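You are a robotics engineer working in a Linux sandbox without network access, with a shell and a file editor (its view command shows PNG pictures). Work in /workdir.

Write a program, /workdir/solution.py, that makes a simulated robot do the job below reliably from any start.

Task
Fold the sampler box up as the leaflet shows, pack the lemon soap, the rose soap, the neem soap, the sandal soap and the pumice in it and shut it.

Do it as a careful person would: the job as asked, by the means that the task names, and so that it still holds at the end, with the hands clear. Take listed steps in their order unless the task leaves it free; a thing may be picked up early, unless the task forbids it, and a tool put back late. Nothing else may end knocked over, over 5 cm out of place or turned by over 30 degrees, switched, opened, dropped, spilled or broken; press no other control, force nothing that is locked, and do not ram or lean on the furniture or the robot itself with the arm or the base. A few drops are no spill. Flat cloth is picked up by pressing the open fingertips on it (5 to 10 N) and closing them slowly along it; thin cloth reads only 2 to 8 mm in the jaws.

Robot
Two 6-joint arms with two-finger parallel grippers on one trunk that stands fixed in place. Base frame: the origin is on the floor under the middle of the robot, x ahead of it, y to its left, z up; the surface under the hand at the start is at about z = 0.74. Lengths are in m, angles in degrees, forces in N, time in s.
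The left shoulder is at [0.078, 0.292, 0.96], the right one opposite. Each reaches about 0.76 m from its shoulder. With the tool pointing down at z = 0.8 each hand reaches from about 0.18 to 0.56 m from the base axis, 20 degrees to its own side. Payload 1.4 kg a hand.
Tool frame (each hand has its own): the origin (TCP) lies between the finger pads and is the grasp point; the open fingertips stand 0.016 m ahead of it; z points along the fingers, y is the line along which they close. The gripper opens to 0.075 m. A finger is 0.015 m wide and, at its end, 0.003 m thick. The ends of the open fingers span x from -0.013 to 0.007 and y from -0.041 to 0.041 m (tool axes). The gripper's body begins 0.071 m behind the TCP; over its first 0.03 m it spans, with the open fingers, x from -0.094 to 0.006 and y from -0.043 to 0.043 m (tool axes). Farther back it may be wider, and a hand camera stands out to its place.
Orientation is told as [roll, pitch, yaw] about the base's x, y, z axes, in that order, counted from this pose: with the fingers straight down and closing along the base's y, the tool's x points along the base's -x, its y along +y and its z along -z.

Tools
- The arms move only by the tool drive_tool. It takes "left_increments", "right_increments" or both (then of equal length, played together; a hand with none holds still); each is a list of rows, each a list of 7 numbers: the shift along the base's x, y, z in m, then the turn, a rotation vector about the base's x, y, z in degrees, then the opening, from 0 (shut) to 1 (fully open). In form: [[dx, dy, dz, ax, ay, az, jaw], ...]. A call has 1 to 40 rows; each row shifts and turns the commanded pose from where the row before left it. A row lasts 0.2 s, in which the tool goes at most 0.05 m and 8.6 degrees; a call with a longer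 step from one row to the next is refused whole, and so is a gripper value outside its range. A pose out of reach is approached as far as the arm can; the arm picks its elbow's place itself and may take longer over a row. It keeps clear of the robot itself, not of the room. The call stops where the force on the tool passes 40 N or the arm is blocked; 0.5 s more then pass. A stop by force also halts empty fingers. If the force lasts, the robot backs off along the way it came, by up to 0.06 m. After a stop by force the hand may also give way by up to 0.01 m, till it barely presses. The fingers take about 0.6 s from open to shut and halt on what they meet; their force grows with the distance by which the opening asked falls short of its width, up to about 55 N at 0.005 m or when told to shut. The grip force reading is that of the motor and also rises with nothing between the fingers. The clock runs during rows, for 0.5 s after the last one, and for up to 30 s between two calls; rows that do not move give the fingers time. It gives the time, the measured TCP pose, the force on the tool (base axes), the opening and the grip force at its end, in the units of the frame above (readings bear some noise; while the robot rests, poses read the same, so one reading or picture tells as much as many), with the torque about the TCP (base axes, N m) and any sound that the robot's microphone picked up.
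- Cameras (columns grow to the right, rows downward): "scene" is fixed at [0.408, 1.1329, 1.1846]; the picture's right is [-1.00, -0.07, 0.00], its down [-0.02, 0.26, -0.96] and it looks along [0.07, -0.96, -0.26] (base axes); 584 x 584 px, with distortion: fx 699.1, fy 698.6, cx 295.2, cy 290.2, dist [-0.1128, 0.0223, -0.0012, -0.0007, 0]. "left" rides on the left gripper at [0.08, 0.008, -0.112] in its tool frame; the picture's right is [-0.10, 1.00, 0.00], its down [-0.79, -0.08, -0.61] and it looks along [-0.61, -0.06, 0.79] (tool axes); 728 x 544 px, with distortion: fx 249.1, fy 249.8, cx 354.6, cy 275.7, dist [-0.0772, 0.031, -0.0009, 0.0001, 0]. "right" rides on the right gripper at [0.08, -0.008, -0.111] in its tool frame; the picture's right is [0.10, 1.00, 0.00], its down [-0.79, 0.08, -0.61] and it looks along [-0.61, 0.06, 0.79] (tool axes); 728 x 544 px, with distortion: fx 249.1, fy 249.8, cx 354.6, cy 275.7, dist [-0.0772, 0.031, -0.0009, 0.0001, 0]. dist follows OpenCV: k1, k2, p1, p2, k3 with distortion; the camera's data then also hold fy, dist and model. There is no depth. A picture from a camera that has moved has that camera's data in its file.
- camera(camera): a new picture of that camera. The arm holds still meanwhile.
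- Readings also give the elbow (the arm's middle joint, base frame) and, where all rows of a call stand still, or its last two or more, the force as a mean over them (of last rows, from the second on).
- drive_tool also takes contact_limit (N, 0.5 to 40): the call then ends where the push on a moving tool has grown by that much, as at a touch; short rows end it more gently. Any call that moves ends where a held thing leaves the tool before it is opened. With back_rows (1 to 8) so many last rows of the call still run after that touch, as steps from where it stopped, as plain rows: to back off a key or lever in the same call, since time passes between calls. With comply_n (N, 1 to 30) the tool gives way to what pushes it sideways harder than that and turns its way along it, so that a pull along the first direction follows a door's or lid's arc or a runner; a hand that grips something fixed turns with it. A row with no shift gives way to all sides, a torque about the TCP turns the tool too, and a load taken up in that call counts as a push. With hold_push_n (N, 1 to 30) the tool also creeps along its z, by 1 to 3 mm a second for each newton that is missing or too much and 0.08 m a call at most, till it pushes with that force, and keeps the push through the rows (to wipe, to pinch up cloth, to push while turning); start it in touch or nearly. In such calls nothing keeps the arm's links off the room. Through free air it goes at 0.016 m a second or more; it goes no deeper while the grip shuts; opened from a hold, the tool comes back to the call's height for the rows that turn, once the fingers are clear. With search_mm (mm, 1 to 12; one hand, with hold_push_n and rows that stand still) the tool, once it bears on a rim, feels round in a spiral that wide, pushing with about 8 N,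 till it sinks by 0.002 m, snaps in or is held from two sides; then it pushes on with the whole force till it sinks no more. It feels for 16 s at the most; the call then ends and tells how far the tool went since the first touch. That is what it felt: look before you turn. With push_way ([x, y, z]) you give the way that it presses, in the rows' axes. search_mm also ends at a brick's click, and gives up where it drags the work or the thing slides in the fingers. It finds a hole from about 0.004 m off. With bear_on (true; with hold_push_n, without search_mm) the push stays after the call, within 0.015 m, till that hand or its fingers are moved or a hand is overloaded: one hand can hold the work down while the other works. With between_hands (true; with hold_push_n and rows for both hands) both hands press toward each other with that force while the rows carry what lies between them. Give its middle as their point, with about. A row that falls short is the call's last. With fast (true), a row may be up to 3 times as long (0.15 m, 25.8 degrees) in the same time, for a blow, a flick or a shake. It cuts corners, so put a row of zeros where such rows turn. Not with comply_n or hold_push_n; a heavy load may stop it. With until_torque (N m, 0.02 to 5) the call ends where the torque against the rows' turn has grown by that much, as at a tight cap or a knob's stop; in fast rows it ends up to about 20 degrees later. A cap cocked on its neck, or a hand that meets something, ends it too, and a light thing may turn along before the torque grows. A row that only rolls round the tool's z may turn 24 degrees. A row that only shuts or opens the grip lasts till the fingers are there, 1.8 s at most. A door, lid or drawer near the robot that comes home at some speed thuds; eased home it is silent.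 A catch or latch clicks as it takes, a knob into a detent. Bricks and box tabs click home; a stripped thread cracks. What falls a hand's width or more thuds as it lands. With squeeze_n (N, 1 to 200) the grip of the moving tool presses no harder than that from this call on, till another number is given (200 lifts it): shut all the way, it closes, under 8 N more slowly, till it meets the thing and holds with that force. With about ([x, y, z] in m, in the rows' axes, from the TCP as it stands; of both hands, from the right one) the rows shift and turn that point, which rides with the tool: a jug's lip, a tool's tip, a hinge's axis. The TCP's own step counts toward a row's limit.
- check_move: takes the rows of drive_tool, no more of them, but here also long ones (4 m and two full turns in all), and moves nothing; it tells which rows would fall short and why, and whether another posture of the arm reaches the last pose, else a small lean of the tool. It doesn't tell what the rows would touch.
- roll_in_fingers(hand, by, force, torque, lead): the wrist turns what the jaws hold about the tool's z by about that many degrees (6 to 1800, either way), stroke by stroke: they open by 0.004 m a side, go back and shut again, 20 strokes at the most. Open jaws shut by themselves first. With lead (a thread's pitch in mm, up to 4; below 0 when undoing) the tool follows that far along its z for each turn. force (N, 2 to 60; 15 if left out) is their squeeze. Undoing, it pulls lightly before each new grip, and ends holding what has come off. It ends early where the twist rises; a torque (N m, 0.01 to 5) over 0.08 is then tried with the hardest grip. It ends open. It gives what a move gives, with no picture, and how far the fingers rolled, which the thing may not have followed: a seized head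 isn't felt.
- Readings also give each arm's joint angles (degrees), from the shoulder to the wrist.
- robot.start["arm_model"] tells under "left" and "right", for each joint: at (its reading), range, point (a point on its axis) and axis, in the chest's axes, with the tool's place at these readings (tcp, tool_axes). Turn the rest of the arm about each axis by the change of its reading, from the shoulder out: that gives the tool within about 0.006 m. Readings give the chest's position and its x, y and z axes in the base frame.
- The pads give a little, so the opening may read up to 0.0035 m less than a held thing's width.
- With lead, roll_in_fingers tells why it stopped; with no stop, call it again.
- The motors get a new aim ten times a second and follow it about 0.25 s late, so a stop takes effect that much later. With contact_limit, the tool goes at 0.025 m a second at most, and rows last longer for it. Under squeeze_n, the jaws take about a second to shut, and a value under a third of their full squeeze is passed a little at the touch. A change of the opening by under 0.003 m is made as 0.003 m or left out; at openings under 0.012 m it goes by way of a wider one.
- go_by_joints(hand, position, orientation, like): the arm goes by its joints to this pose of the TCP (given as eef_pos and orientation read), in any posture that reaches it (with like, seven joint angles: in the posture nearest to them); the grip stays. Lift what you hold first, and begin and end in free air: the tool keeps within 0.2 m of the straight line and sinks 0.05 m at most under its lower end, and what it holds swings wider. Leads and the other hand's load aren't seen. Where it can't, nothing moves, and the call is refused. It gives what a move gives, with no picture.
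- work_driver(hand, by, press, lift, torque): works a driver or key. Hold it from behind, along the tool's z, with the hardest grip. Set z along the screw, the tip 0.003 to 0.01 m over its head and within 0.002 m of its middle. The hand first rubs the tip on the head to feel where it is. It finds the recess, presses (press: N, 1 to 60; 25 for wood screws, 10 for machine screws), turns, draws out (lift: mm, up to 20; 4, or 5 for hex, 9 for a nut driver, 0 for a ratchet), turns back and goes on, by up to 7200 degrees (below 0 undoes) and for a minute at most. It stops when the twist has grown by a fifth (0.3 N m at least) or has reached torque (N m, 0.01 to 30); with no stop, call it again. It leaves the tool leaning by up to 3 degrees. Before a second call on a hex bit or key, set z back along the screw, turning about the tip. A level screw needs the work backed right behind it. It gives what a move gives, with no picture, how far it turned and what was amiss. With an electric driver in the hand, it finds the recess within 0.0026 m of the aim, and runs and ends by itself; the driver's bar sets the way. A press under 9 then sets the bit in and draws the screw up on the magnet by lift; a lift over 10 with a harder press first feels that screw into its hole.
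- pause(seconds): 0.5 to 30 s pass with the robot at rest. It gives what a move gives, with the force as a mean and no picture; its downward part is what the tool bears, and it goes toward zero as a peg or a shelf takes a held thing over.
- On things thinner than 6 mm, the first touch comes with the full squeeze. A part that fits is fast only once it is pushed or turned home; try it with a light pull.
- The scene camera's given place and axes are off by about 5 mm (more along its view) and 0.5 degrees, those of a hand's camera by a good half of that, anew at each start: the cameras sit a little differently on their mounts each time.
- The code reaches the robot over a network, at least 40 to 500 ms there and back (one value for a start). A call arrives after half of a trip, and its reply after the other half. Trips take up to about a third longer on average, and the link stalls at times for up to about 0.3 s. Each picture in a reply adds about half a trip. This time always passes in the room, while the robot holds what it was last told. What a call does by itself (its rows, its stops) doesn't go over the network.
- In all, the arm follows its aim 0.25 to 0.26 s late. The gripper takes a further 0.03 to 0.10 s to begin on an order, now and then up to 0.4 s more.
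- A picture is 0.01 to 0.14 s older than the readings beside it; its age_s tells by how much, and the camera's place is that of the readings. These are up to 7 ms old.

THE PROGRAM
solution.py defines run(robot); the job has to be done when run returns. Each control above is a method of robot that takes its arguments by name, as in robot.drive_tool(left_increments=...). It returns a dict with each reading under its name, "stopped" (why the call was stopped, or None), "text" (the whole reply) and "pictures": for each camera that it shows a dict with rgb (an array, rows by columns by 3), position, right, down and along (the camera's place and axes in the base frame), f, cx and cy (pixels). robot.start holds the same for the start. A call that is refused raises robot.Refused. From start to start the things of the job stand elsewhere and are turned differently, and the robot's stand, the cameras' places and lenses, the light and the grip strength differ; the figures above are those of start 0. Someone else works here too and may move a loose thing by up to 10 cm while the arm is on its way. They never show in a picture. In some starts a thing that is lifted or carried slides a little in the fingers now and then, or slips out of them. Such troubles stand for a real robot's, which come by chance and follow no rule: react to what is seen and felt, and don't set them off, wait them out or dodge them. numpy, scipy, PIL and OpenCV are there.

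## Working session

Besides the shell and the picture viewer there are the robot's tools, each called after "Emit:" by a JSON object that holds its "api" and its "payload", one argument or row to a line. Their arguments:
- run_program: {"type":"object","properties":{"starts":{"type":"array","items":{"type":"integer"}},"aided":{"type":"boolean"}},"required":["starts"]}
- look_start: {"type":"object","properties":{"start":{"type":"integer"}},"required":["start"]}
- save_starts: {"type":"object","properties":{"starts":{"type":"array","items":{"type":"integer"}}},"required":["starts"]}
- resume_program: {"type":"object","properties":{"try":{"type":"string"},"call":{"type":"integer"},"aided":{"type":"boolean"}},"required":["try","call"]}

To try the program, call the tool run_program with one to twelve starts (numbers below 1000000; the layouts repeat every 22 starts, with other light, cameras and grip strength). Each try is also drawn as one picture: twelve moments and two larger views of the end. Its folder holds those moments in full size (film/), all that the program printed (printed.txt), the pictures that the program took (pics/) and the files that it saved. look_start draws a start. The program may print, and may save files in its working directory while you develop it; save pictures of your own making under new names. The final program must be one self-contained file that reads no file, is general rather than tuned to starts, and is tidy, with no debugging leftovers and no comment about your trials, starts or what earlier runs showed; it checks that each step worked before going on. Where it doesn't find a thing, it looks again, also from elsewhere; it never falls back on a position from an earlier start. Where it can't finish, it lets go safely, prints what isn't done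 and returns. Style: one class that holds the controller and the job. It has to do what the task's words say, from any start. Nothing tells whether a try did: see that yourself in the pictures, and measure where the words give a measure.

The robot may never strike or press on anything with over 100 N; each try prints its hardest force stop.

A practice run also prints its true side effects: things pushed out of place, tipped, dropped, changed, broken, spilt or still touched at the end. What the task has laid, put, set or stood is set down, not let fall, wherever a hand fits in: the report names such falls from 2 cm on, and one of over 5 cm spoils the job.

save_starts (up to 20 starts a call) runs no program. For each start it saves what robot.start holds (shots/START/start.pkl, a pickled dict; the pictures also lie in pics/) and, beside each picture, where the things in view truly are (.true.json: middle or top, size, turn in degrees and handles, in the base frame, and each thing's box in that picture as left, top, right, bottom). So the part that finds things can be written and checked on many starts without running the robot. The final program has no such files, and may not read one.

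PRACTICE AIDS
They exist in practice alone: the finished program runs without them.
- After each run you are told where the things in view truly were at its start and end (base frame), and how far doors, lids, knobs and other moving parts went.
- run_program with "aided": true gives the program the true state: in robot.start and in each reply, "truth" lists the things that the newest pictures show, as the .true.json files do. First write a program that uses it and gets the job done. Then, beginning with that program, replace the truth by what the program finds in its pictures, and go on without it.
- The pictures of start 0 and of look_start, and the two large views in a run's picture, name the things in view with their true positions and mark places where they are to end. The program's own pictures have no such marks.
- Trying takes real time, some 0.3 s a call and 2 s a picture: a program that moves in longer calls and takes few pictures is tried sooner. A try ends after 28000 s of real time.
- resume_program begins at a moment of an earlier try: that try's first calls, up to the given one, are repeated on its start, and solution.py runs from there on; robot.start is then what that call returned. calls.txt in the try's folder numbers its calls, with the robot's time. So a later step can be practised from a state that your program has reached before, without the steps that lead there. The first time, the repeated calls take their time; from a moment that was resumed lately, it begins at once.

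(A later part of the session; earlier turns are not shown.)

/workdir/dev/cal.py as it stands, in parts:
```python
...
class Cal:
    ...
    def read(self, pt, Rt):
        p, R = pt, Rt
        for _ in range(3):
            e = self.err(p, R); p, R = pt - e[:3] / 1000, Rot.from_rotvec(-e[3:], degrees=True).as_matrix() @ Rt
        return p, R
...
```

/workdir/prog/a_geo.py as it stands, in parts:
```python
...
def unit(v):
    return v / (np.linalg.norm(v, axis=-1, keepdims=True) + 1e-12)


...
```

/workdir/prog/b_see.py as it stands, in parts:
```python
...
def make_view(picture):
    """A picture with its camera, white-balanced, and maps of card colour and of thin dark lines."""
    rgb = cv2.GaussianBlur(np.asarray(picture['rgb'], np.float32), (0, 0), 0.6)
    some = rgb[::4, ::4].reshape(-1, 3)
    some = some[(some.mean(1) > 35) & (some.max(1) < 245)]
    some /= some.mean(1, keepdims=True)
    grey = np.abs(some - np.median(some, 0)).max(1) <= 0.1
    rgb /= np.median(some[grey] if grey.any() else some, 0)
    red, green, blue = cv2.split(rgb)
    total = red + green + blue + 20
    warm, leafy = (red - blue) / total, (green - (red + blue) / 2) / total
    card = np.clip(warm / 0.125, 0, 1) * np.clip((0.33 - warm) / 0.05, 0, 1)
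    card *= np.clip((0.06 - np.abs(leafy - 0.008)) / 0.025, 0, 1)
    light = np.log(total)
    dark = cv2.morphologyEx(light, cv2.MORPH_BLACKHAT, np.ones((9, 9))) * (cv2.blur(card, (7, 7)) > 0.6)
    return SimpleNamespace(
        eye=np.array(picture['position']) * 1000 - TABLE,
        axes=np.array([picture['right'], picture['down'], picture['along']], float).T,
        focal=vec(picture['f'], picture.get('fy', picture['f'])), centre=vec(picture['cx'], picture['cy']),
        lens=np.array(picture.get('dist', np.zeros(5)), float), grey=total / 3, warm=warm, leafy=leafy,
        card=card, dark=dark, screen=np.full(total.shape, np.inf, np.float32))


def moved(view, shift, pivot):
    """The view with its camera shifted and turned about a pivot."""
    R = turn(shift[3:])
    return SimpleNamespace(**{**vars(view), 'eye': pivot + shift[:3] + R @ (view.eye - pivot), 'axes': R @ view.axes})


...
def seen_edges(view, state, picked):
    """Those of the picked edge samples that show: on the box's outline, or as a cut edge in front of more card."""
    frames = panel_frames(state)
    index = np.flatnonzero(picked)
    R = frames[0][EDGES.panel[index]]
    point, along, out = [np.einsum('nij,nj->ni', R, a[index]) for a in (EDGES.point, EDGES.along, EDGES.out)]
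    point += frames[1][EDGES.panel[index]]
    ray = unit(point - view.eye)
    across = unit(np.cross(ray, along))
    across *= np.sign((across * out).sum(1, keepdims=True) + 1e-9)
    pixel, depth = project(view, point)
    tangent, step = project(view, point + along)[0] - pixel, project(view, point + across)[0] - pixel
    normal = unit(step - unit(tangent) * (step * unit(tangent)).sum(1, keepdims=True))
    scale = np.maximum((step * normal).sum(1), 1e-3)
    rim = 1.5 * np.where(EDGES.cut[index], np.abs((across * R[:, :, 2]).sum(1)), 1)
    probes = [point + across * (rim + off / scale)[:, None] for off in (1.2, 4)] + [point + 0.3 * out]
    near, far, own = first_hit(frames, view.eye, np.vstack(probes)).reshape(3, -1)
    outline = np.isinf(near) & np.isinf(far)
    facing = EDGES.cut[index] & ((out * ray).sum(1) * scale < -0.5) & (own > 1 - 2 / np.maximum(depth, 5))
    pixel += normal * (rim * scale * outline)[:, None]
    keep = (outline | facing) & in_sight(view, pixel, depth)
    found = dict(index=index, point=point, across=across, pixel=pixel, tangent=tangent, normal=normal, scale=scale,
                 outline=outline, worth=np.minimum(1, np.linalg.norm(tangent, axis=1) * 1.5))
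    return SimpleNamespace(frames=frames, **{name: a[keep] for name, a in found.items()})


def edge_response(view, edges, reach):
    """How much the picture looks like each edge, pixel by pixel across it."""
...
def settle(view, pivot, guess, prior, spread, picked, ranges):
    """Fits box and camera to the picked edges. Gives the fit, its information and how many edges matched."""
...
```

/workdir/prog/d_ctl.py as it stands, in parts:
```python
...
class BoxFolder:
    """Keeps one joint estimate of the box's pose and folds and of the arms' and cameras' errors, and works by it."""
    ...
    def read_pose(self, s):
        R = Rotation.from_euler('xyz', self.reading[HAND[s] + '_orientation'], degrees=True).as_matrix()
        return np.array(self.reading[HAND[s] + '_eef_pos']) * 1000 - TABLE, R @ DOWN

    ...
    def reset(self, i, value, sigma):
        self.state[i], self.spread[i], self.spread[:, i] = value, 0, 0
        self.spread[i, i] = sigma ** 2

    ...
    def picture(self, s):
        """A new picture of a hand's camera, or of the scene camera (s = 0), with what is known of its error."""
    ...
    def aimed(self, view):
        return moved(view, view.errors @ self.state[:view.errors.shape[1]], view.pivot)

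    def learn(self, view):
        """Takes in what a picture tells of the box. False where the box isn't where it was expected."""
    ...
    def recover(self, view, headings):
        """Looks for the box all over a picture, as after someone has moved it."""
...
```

```bash
cd /workdir; cat > dev/off.py <<'E'
"""offline helpers for the real program"""
import pickle, glob, json, time, os, sys, copy
exec(''.join(open(f).read() for f in sorted(glob.glob('/workdir/prog/[a-y]_*.py'))))
np.set_printoptions(precision=1, suppress=True, linewidth=220)
TN = {'front wall': 'front', 'wall top': 'top', 'inner wall': 'inner', 'back wall': 'back', 'lid': 'lid', 'lid flap': 'flap'}
for _s in SIDES: TN.update({f'{HAND[_s]} side': ('side', _s), f'{HAND[_s]} front ear': ('ear', _s, -1), f'{HAND[_s]} back ear': ('ear', _s, 1), f'{HAND[_s]} lid wing': ('wing', _s)})
AB = ['', 'F', 'T', 'I', 'B', 'L', 'P', 'sl', 'fl', 'bl', 'wl', 'sr', 'fr', 'br', 'wr']
def rundir(n, start='*'): return sorted(glob.glob('/workdir/runs/*'))[-1] if n == 'last' else glob.glob(f'/workdir/runs/{int(n):03d}_start{start}')[0]
def png_for(d, meta):
    for f in glob.glob(d + '/pics/*.json'):
        j = json.load(open(f))
        if np.allclose(j.get('position', 9), meta['position'], atol=2e-4) and abs(j.get('age_s', 0) - meta.get('age_s', 0)) < 1e-6: return f[:-5] + '.png'
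class Fake:
    def __init__(s, read): s.start = read
    def camera(s, camera): return {'pictures': {camera: s.pic}}
def overlay(B, view, rgb, k=2, state=None):
    a = B.aimed(view); im = cv2.resize(np.ascontiguousarray(rgb[..., ::-1]), None, fx=k, fy=k, interpolation=cv2.INTER_CUBIC)
    m = cv2.resize(np.isfinite(view.screen).astype(np.uint8), None, fx=k, fy=k); cv2.drawContours(im, cv2.findContours(m, cv2.RETR_LIST, 1)[0], -1, (120, 60, 0), 1)
    e = seen_edges(a, B.state if state is None else state, np.ones(len(EDGES.panel), bool))
    for p, o in zip(e.pixel, e.outline): cv2.circle(im, tuple(np.round(((p + 0.5) * k - 0.5) * 16).astype(int)), 20, (0, 0, 255) if o else (0, 255, 0), -1, cv2.LINE_AA, 4)
    return im
def sheet(ims, c=2, f='/workdir/v/a.png'):
    h, w = max(i.shape[0] for i in ims), max(i.shape[1] for i in ims); ims = [np.pad(i, ((0, h - i.shape[0]), (0, w - i.shape[1]), (0, 0))) for i in ims]
    while len(ims) % c: ims.append(ims[0] * 0)
    cv2.imwrite(f, np.vstack([np.hstack(ims[i:i + c]) for i in range(0, len(ims), c)]))
E
cat > /tmp/t.py <<'E'
exec(open('/workdir/dev/off.py').read())
d=rundir(8); log=pickle.load(open(d+'/log.pkl','rb')); st=pickle.load(open('shots/20/start.pkl','rb'))
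R=Fake(st); B=BoxFolder(R); R.pic=st['pictures']['scene']; v=B.picture(0); print(B.recover(v,range(-180,180,6)),B.state[:6])
order=list(np.random.default_rng(0).permutation(len(log)))
for c,i in enumerate(order):
    l=log[i]; s=1 if l['cam']=='left' else -1; f=png_for(d,l['pic']) or f"{d}/c{l['n']:03d}_{l['cam']}.jpg"
    R.pic=dict(l['pic'],rgb=cv2.imread(f)[...,::-1]); B.reading=l['read']; t=time.time()
    p,Rr=B.read_pose(s); lag=np.array(l['pic']['position'])*1000-TABLE-p-Rr@vec(80,8*s,-111.5)
    v=B.picture(s); e0=v.errors@B.state; b0=B.state[:6].copy(); ok=B.learn(v); e1=v.errors@B.state
    if c<24 or not ok or c%6==0: print(c,s,f[-3:],ok,'%d/%d %.0f'%(v.hits.sum(),v.shown.sum(),v.surprise),'innov',e1-e0-(B.state[:6]-b0),'lag',Rr.T@lag,'%.2f'%(time.time()-t))
print(B.state[:20]); print({s:(np.median(m,0),np.std(m,0),len(m)) for s,m in B.mounts.items()}, len(B.state)); print(B.state[26:43],B.state[43:60])
B.robot=None; pickle.dump(B.__dict__,open('/tmp/B20.pkl','wb'))
E
python3 /tmp/t.py
```

```text
True [347.2 -86.2   0.   -0.5  -0.1  -0.9]
0 -1 png True 166/166 5 innov [-5.7 -1.1  5.6  1.  -2.5 -2.1] lag [0.3 0.4 0.1] 0.11
1 -1 png True 158/159 2 innov [ 1.8  2.3 -1.9  0.3 -0.8  0.1] lag [0.1 0.  0. ] 0.08
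2 -1 png True 164/168 5 innov [ 3.8 -3.4 -1.4 -0.   0.5 -0.1] lag [ 0.1  0.1 -0.2] 0.07
3 -1 png True 68/70 3 innov [ 2.   2.  -0.1  0.1 -0.  -0.2] lag [ 0.3  0.1 -0. ] 0.05
4 -1 png True 163/168 2 innov [-0.2  0.2  0.   0.1  0.1  0. ] lag [ 0.1  0.2 -0.3] 0.08
5 1 png True 179/201 3 innov [12.5 18.  -6.3  4.4  0.3  4.4] lag [-0.3 -0.2 -1.1] 0.11
6 1 png True 114/115 4 innov [ 3.5 -2.8  0.2 -0.3  0.7 -0.2] lag [-0.1  0.  -1.1] 0.09
7 -1 png True 196/197 2 innov [-1.7 -1.3 -1.1 -0.3 -0.1  0. ] lag [ 0.5  0.1 -0.2] 0.07
8 -1 png True 190/207 7 innov [-1.9  0.4 -2.  -0.8  0.  -0. ] lag [ 0.5  0.4 -0.2] 0.07
9 1 png True 62/62 2 innov [ 1.5 -2.9 -0.4  0.3  0.2 -0.2] lag [ 0.4  0.2 -0.6] 0.06
10 1 png True 189/191 4 innov [-3.   3.8 -2.6 -0.4  0.6 -0.3] lag [-0.4  0.3 -0.9] 0.07
11 -1 png True 164/168 1 innov [-0.1  0.1 -0.   0.   0.   0. ] lag [ 0.2  0.3 -0.2] 0.07
12 -1 png True 28/30 1 innov [-0.2 -1.2 -1.2 -0.1  0.1  0. ] lag [ 0.2  0.2 -0.2] 0.08
13 -1 png True 171/174 4 innov [-2.  -0.4  0.4 -0.3 -0.1 -0.1] lag [ 0.1  0.1 -0. ] 0.09
14 -1 png True 161/163 5 innov [-2.6  0.4  0.9 -0.3  0.   0. ] lag [0.5 0.2 0.2] 0.07
15 -1 png True 164/169 3 innov [ 0.1 -0.2  0.  -0.   0.  -0. ] lag [0.4 0.4 0.1] 0.06
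16 -1 png True 172/185 3 innov [-2.4  0.5  0.6 -0.3 -0.1 -0. ] lag [-0.3 -0.2 -0.4] 0.07
17 1 png True 144/144 1 innov [ 0.5 -1.   0.6 -0.3  0.1 -0.1] lag [-0.1 -0.4 -0.5] 0.06
18 -1 png True 185/194 2 innov [-1.2  0.1  0.  -0.  -0.1  0.1] lag [ 0.4  0.2 -0. ] 0.06
19 -1 png True 256/260 4 innov [ 1.2 -0.5 -0.3  0.5 -0.2  0.1] lag [-0.3  0.4 -0.2] 0.09
20 -1 png True 158/162 1 innov [ 0.1 -0.1  0.   0.   0.  -0. ] lag [-0.   0.3 -0.2] 0.07
21 1 png True 159/182 25 innov [-6.3 -0.4 -1.   0.3  0.1 -0.1] lag [-0.1 -0.3 -0.8] 0.08
22 -1 png True 156/160 4 innov [ 0.7 -0.9  0.3  0.1  0.1 -0.5] lag [-0.1  0.2 -0. ] 0.07
23 1 png True 121/123 1 innov [-0.6  0.5  0.7  0.2  0.3 -0. ] lag [ 0.2 -0.9 -0.8] 0.07
24 -1 png True 181/186 9 innov [ 4.1 -0.3 -0.9  0.6  0.  -0.1] lag [-0.2  0.4 -0. ] 0.07
29 -1 png False 0/0 0 innov [0. 0. 0. 0. 0. 0.] lag [-0.   0.1  0.2] 0.05
30 -1 png True 31/31 0 innov [-0.3 -0.7  0.1 -0.1  0.  -0. ] lag [ 0.2  0.2 -0.1] 0.05
35 -1 png False 0/94 0 innov [0. 0. 0. 0. 0. 0.] lag [0.1 0.4 0.4] 0.08
36 1 png True 174/176 5 innov [ 2.5  0.2 -0.6 -0.3  0.1  0.1] lag [-0.3 -0.4 -1. ] 0.08
42 -1 png True 88/91 1 innov [ 0.4 -0.3  0.2 -0.1  0.  -0.1] lag [ 0.2  0.2 -0.1] 0.06
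48 -1 png True 180/181 2 innov [-0.8  1.3  0.1  0.   0.1  0.1] lag [ 0.1  0.3 -0.3] 0.06
51 -1 png False 0/0 0 innov [0. 0. 0. 0. 0. 0.] lag [ 0.2  0.2 -0.3] 0.05
54 -1 png True 138/141 5 innov [-0.7 -0.3 -1.  -0.1 -0.1 -0.4] lag [-0.   0.1  0.3] 0.07
60 1 png True 95/97 3 innov [-0.6 -2.2  0.1 -0.  -0.  -0.2] lag [-0.4  0.3 -0.8] 0.08
66 -1 png True 173/181 1 innov [-0.3 -0.2  0.6 -0.  -0.  -0.2] lag [-0.1  0.5 -0.4] 0.07
68 -1 png False 0/160 0 innov [0. 0. 0. 0. 0. 0.] lag [ 0.1  0.1 -0.1] 0.08
72 1 png True 167/172 2 innov [0.8 0.9 1.  0.  0.1 0.2] lag [-0.5 -0.7 -0.6] 0.06
78 1 png True 153/160 4 innov [ 2.3  0.2 -0.1  0.2  0.1  0.1] lag [ 0.7 -0.4 -0.9] 0.07
80 1 png False 0/150 0 innov [0. 0. 0. 0. 0. 0.] lag [-0.  -0.6 -1. ] 0.07
81 -1 png False 0/124 0 innov [0. 0. 0. 0. 0. 0.] lag [ 0.2  0.  -0.2] 0.07
84 -1 png True 204/207 7 innov [ 2.6  1.3  1.1 -0.3 -0.   0.2] lag [0.3 0.2 0.2] 0.07
[343.1 -85.4   0.   -0.3  -0.   -0.7  -0.    0.8   0.9   1.   -2.    0.4   0.3   1.   -0.6   0.2   0.1   1.1  -0.6  -0.2]
{1: (array([ 5.8, -1.5, -4.3]), array([0.4, 0.4, 0.2]), 9), -1: (array([-4. ,  1.4, -0.3]), array([0.2, 0.1, 0.3]), 9)} 516
[ 0.3  0.6 -0.1  1.2  0.5  1.2 -0.7 -0.7  1.6  0.4 -0.7  0.2  0.7 -1.4  0.2 -1.1 -0.3] [-0.2  0.3  0.1 -0.8 -0.2  0.5 -0.2 -0.8 -2.  -0.3  0.2  0.4 -0.4 -2.1  0.2 -0.3  0.2]
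```

```bash
cd /workdir; python3 - <<'E'
s=open('prog/b_see.py').read()
s=s.replace('''    grey = np.abs(some - np.median(some, 0)).max(1) <= 0.1
    rgb /= np.median(some[grey] if grey.any() else some, 0)
''','''    tint = some[:, 0] - some[:, 2]
    rgb /= np.median(some[np.abs(tint - np.sort(tint)[len(tint) // 4]) < 0.12], 0)
''')
open('prog/b_see.py','w').write(s)
E
cat > /tmp/t.py <<'E'
exec(open('/workdir/dev/off.py').read())
d=rundir(8); log=pickle.load(open(d+'/log.pkl','rb')); st=pickle.load(open('shots/20/start.pkl','rb'))
R=Fake(st); B=BoxFolder(R); R.pic=st['pictures']['scene']; v=B.picture(0); print(B.recover(v,range(-180,180,6)),B.state[:6])
for i in (2,3,4,*range(6,20)): B.reset(i,0,0.05)
order=list(np.random.default_rng(0).permutation(len(log))); out=[]
for c,i in enumerate(order):
    l=log[i]; s=1 if l['cam']=='left' else -1; f=png_for(d,l['pic'])
    R.pic=dict(l['pic'],rgb=cv2.imread(f)[...,::-1]); B.reading=l['read']
    v=B.picture(s); ok=B.learn(v)
    if not ok: print(c,s,ok,'%d/%d %.0f'%(v.hits.sum(),v.shown.sum(),v.surprise)); continue
    S=np.diag(np.r_[np.full(20,.01),3,3,3,1,1,1]**2); pr=np.r_[B.state[:20],v.errors@B.state]
    g=settle(v,v.pivot,pr,pr,S,np.ones(1038,bool),(3,2,2))[0]; a=moved(v,g[20:],v.pivot); e=seen_edges(a,g,np.ones(1038,bool)); r=edge_response(a,e,4)
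    w=np.clip(r-0.6*r.max(1)[:,None],0,None); off=(w@np.arange(-4,5))/(w.sum(1)+1e-9); k=(r.max(1)>0.5)&(abs(off)<2)
    outw=np.einsum('nij,nj->ni',e.frames[0][EDGES.panel[e.index]],EDGES.out[e.index]); face=-(outw*unit(e.point-a.eye)).sum(1)
    out.append(np.c_[e.index,off,e.scale,face,e.outline][k])
O=np.vstack(out); np.set_printoptions(precision=2)
print(B.state[:6],len(O),O[:,1].mean(),O[:,1].std())
for lo,hi in ((-1,-.5),(-.5,-.2),(-.2,0),(0,.2),(.2,.5),(.5,1)):
    print(lo,hi,[ '%.2f(%d)'%(O[m,1].mean(),m.sum()) for a,b in ((0,.8),(.8,1.2),(1.2,1.8),(1.8,9)) for m in [(O[:,3]>lo)&(O[:,3]<=hi)&(O[:,2]>a)&(O[:,2]<=b)&(O[:,4]>0)] if m.any()])
idx=O[:,0].astype(int); key=np.c_[EDGES.panel,EDGES.out[:,:2].round(2),EDGES.length.round()]
for k in np.unique(key,axis=0):
    m=(key[idx]==k).all(1)&(O[:,4]>0)
    if m.sum()>60: print(FOLDS[int(k[0])],k[1:],m.sum(),'%.2f px %.2f mm'%(O[m,1].mean(),(O[m,1]/O[m,2]).mean()))
B.robot=None; pickle.dump(B.__dict__,open('/tmp/B20.pkl','wb'))
E
python3 /tmp/t.py
```

```text
True [347.2 -86.3   0.   -0.5  -0.1  -0.9]
29 -1 False 0/0 0
51 -1 False 0/0 0
[345.   -85.29   0.     0.     0.01  -0.55] 13524 -0.02992220341927622 0.4305410446246533
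-1 -0.5 ['-0.06(2329)', '-0.11(2562)', '-0.17(1119)', '-0.21(255)']
-0.5 -0.2 ['-0.07(502)', '-0.00(1269)', '-0.08(931)', '-0.04(347)']
-0.2 0 ['-0.04(208)', '0.09(676)', '0.13(575)', '0.22(277)']
0 0.2 ['-0.22(83)', '0.01(307)', '-0.07(300)', '0.15(90)']
0.2 0.5 ['-0.54(39)', '-0.23(348)', '-0.05(208)', '-0.02(124)']
0.5 1 ['-0.43(7)', '-0.50(113)', '-0.24(53)', '-0.37(40)']
inner [-1.  0. 33.] 123 0.27 px 0.17 mm
inner [-0.06 -1.   46.  ] 140 -0.32 px -0.26 mm
inner [-0.06  1.   46.  ] 155 -0.54 px -0.44 mm
lid [ -0.  -1. 119.] 95 -0.24 px -0.20 mm
lid [ -0.   1. 119.] 134 -0.24 px -0.28 mm
lid [  1.   0. 154.] 126 -0.44 px -0.46 mm
flap [ 0.28 -0.96 42.  ] 329 0.10 px 0.09 mm
flap [ 0.28  0.96 42.  ] 519 -0.01 px -0.05 mm
flap [  1.   0. 120.] 1395 -0.17 px -0.22 mm
('side', 1) [ -0.   1. 122.] 1617 -0.09 px -0.08 mm
('ear', 1, -1) [-1.  0. 34.] 191 0.29 px 0.21 mm
('ear', 1, -1) [-0.46  0.89 22.  ] 181 0.15 px 0.10 mm
('ear', 1, -1) [-0.  1. 39.] 377 -0.16 px -0.12 mm
('ear', 1, 1) [-0. -1. 56.] 61 0.61 px 0.40 mm
('ear', 1, 1) [-0.  1. 36.] 561 0.26 px 0.21 mm
('ear', 1, 1) [ 0.46  0.89 22.  ] 292 0.01 px 0.01 mm
('ear', 1, 1) [ 1.  0. 32.] 334 -0.32 px -0.32 mm
('wing', 1) [-0.96  0.29 10.  ] 65 -0.42 px -0.45 mm
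('wing', 1) [-0.79  0.61 11.  ] 128 -0.41 px -0.47 mm
('wing', 1) [-0.62  0.78 13.  ] 160 -0.29 px -0.33 mm
('wing', 1) [-0.5   0.86 14.  ] 152 -0.15 px -0.17 mm
('wing', 1) [-0.44  0.9  14.  ] 149 -0.04 px -0.05 mm
('wing', 1) [-0.  1. 46.] 517 0.27 px 0.28 mm
('wing', 1) [ 0.94  0.35 43.  ] 531 -0.03 px 0.01 mm
('side', -1) [ -0.  -1. 122.] 1219 -0.15 px -0.10 mm
('ear', -1, -1) [-1.  0. 34.] 101 0.25 px 0.24 mm
('ear', -1, -1) [-0.46 -0.89 22.  ] 93 0.12 px 0.08 mm
('ear', -1, -1) [-0. -1. 39.] 222 -0.32 px -0.23 mm
('ear', -1, 1) [-0. -1. 36.] 441 0.28 px 0.23 mm
('ear', -1, 1) [-0.  1. 56.] 68 0.60 px 0.31 mm
('ear', -1, 1) [ 0.46 -0.89 22.  ] 282 0.02 px 0.01 mm
('ear', -1, 1) [ 1.  0. 32.] 367 -0.29 px -0.29 mm
('wing', -1) [-0.96 -0.29 10.  ] 70 -0.38 px -0.37 mm
('wing', -1) [-0.79 -0.61 11.  ] 135 -0.39 px -0.40 mm
('wing', -1) [-0.62 -0.78 13.  ] 179 -0.30 px -0.31 mm
('wing', -1) [-0.5  -0.86 14.  ] 175 -0.08 px -0.09 mm
('wing', -1) [-0.44 -0.9  14.  ] 141 0.06 px 0.04 mm
('wing', -1) [-0. -1. 46.] 366 0.27 px 0.24 mm
('wing', -1) [ 0.94 -0.35 43.  ] 319 -0.25 px -0.25 mm
```

```bash
cd /workdir; ls -la . prog dev | head -120
```

```text
.:
total 108
drwxr-xr-x  9 agent agent  4096 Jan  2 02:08 .
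drwxr-xr-x 22 root  root   4096 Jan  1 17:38 ..
drwxr-xr-x  2 agent agent  4096 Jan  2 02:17 dev
drwxr-xr-x  2 agent agent  4096 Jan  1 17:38 pics
drwxr-xr-x  2 agent agent  4096 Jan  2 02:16 prog
drwxr-xr-x 77 agent agent  4096 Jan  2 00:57 runs
drwxr-xr-x 31 agent agent  4096 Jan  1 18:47 shots
-rw-r--r--  1 agent agent 60658 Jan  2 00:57 solution.py
drwxr-xr-x  3 agent agent  4096 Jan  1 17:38 start0
drwxr-xr-x  2 agent agent  4096 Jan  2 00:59 v

dev:
total 340
drwxr-xr-x 2 agent agent  4096 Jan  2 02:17 .
drwxr-xr-x 9 agent agent  4096 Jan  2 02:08 ..
-rw-r--r-- 1 agent agent  5028 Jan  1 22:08 base.py
-rw-r--r-- 1 agent agent  2041 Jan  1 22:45 box.py
-rw-r--r-- 1 agent agent  6115 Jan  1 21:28 cal.py
-rw-r--r-- 1 agent agent  1053 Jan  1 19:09 calfit.py
-rw-r--r-- 1 agent agent  2928 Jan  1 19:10 calmodel.py
-rw-r--r-- 1 agent agent  1923 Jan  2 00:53 dry.py
-rw-r--r-- 1 agent agent  1564 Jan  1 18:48 e1.py
-rw-r--r-- 1 agent agent   418 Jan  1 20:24 e10.py
-rw-r--r-- 1 agent agent  1075 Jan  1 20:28 e11.py
-rw-r--r-- 1 agent agent   491 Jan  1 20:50 e12.py
-rw-r--r-- 1 agent agent  1395 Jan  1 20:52 e13.py
-rw-r--r-- 1 agent agent   542 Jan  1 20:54 e14.py
-rw-r--r-- 1 agent agent   755 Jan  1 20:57 e15.py
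-rw-r--r-- 1 agent agent   719 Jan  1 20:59 e16.py
-rw-r--r-- 1 agent agent    82 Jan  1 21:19 e17.py
-rw-r--r-- 1 agent agent   715 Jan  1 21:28 e18.py
-rw-r--r-- 1 agent agent   631 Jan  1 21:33 e19.py
-rw-r--r-- 1 agent agent   674 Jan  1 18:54 e2.py
-rw-r--r-- 1 agent agent   303 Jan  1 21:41 e20.py
-rw-r--r-- 1 agent agent   548 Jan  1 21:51 e21.py
-rw-r--r-- 1 agent agent   822 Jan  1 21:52 e22.py
-rw-r--r-- 1 agent agent   226 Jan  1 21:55 e23.py
-rw-r--r-- 1 agent agent   218 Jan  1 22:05 e24.py
-rw-r--r-- 1 agent agent   339 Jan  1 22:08 e25.py
-rw-r--r-- 1 agent agent  1197 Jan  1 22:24 e26.py
-rw-r--r-- 1 agent agent   643 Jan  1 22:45 e27.py
-rw-r--r-- 1 agent agent  1173 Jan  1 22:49 e28.py
-rw-r--r-- 1 agent agent   241 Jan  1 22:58 e29.py
-rw-r--r-- 1 agent agent  1595 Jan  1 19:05 e3.py
-rw-r--r-- 1 agent agent  1572 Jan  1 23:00 e30.py
-rw-r--r-- 1 agent agent   212 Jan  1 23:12 e31.py
-rw-r--r-- 1 agent agent   756 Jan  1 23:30 e32.py
-rw-r--r-- 1 agent agent  1008 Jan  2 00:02 e33.py
-rw-r--r-- 1 agent agent  1008 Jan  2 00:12 e34.py
-rw-r--r-- 1 agent agent    82 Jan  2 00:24 e35.py
-rw-r--r-- 1 agent agent   941 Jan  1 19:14 e4.py
-rw-r--r-- 1 agent agent  1315 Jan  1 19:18 e5.py
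-rw-r--r-- 1 agent agent  1468 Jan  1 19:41 e6.py
-rw-r--r-- 1 agent agent  1442 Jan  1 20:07 e7.py
-rw-r--r-- 1 agent agent   551 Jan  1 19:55 e8.py
-rw-r--r-- 1 agent agent  2082 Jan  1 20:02 e9.py
-rw-r--r-- 1 agent agent   404 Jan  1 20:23 env.py
-rw-r--r-- 1 agent agent  2863 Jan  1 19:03 flat.py
-rw-r--r-- 1 agent agent   640 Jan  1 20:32 gaps.py
-rw-r--r-- 1 agent agent  2390 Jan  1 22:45 geo.py
-rw-r--r-- 1 agent agent  2549 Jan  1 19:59 kin.py
-rw-r--r-- 1 agent agent 76656 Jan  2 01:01 layouts.pkl
-rw-r--r-- 1 agent agent 18903 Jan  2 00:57 lid.py
-rw-r--r-- 1 agent agent   143 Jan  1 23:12 mk.sh
-rw-r--r-- 1 agent agent  2101 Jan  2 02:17 off.py
-rw-r--r-- 1 agent agent 19545 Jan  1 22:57 ops.py
-rw-r--r-- 1 agent agent  1272 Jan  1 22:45 plan.py
-rw-r--r-- 1 agent agent   782 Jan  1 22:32 sheet.py
-rw-r--r-- 1 agent agent  1047 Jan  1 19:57 stiff.py
-rw-r--r-- 1 agent agent  1142 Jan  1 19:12 tips.py

prog:
total 60
drwxr-xr-x 2 agent agent  4096 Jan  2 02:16 .
drwxr-xr-x 9 agent agent  4096 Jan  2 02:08 ..
-rw-r--r-- 1 agent agent 13151 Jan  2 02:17 a_geo.py
-rw-r--r-- 1 agent agent 12190 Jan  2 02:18 b_see.py
-rw-r--r-- 1 agent agent  5704 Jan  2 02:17 c_find.py
-rw-r--r-- 1 agent agent 14006 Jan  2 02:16 d_ctl.py
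```

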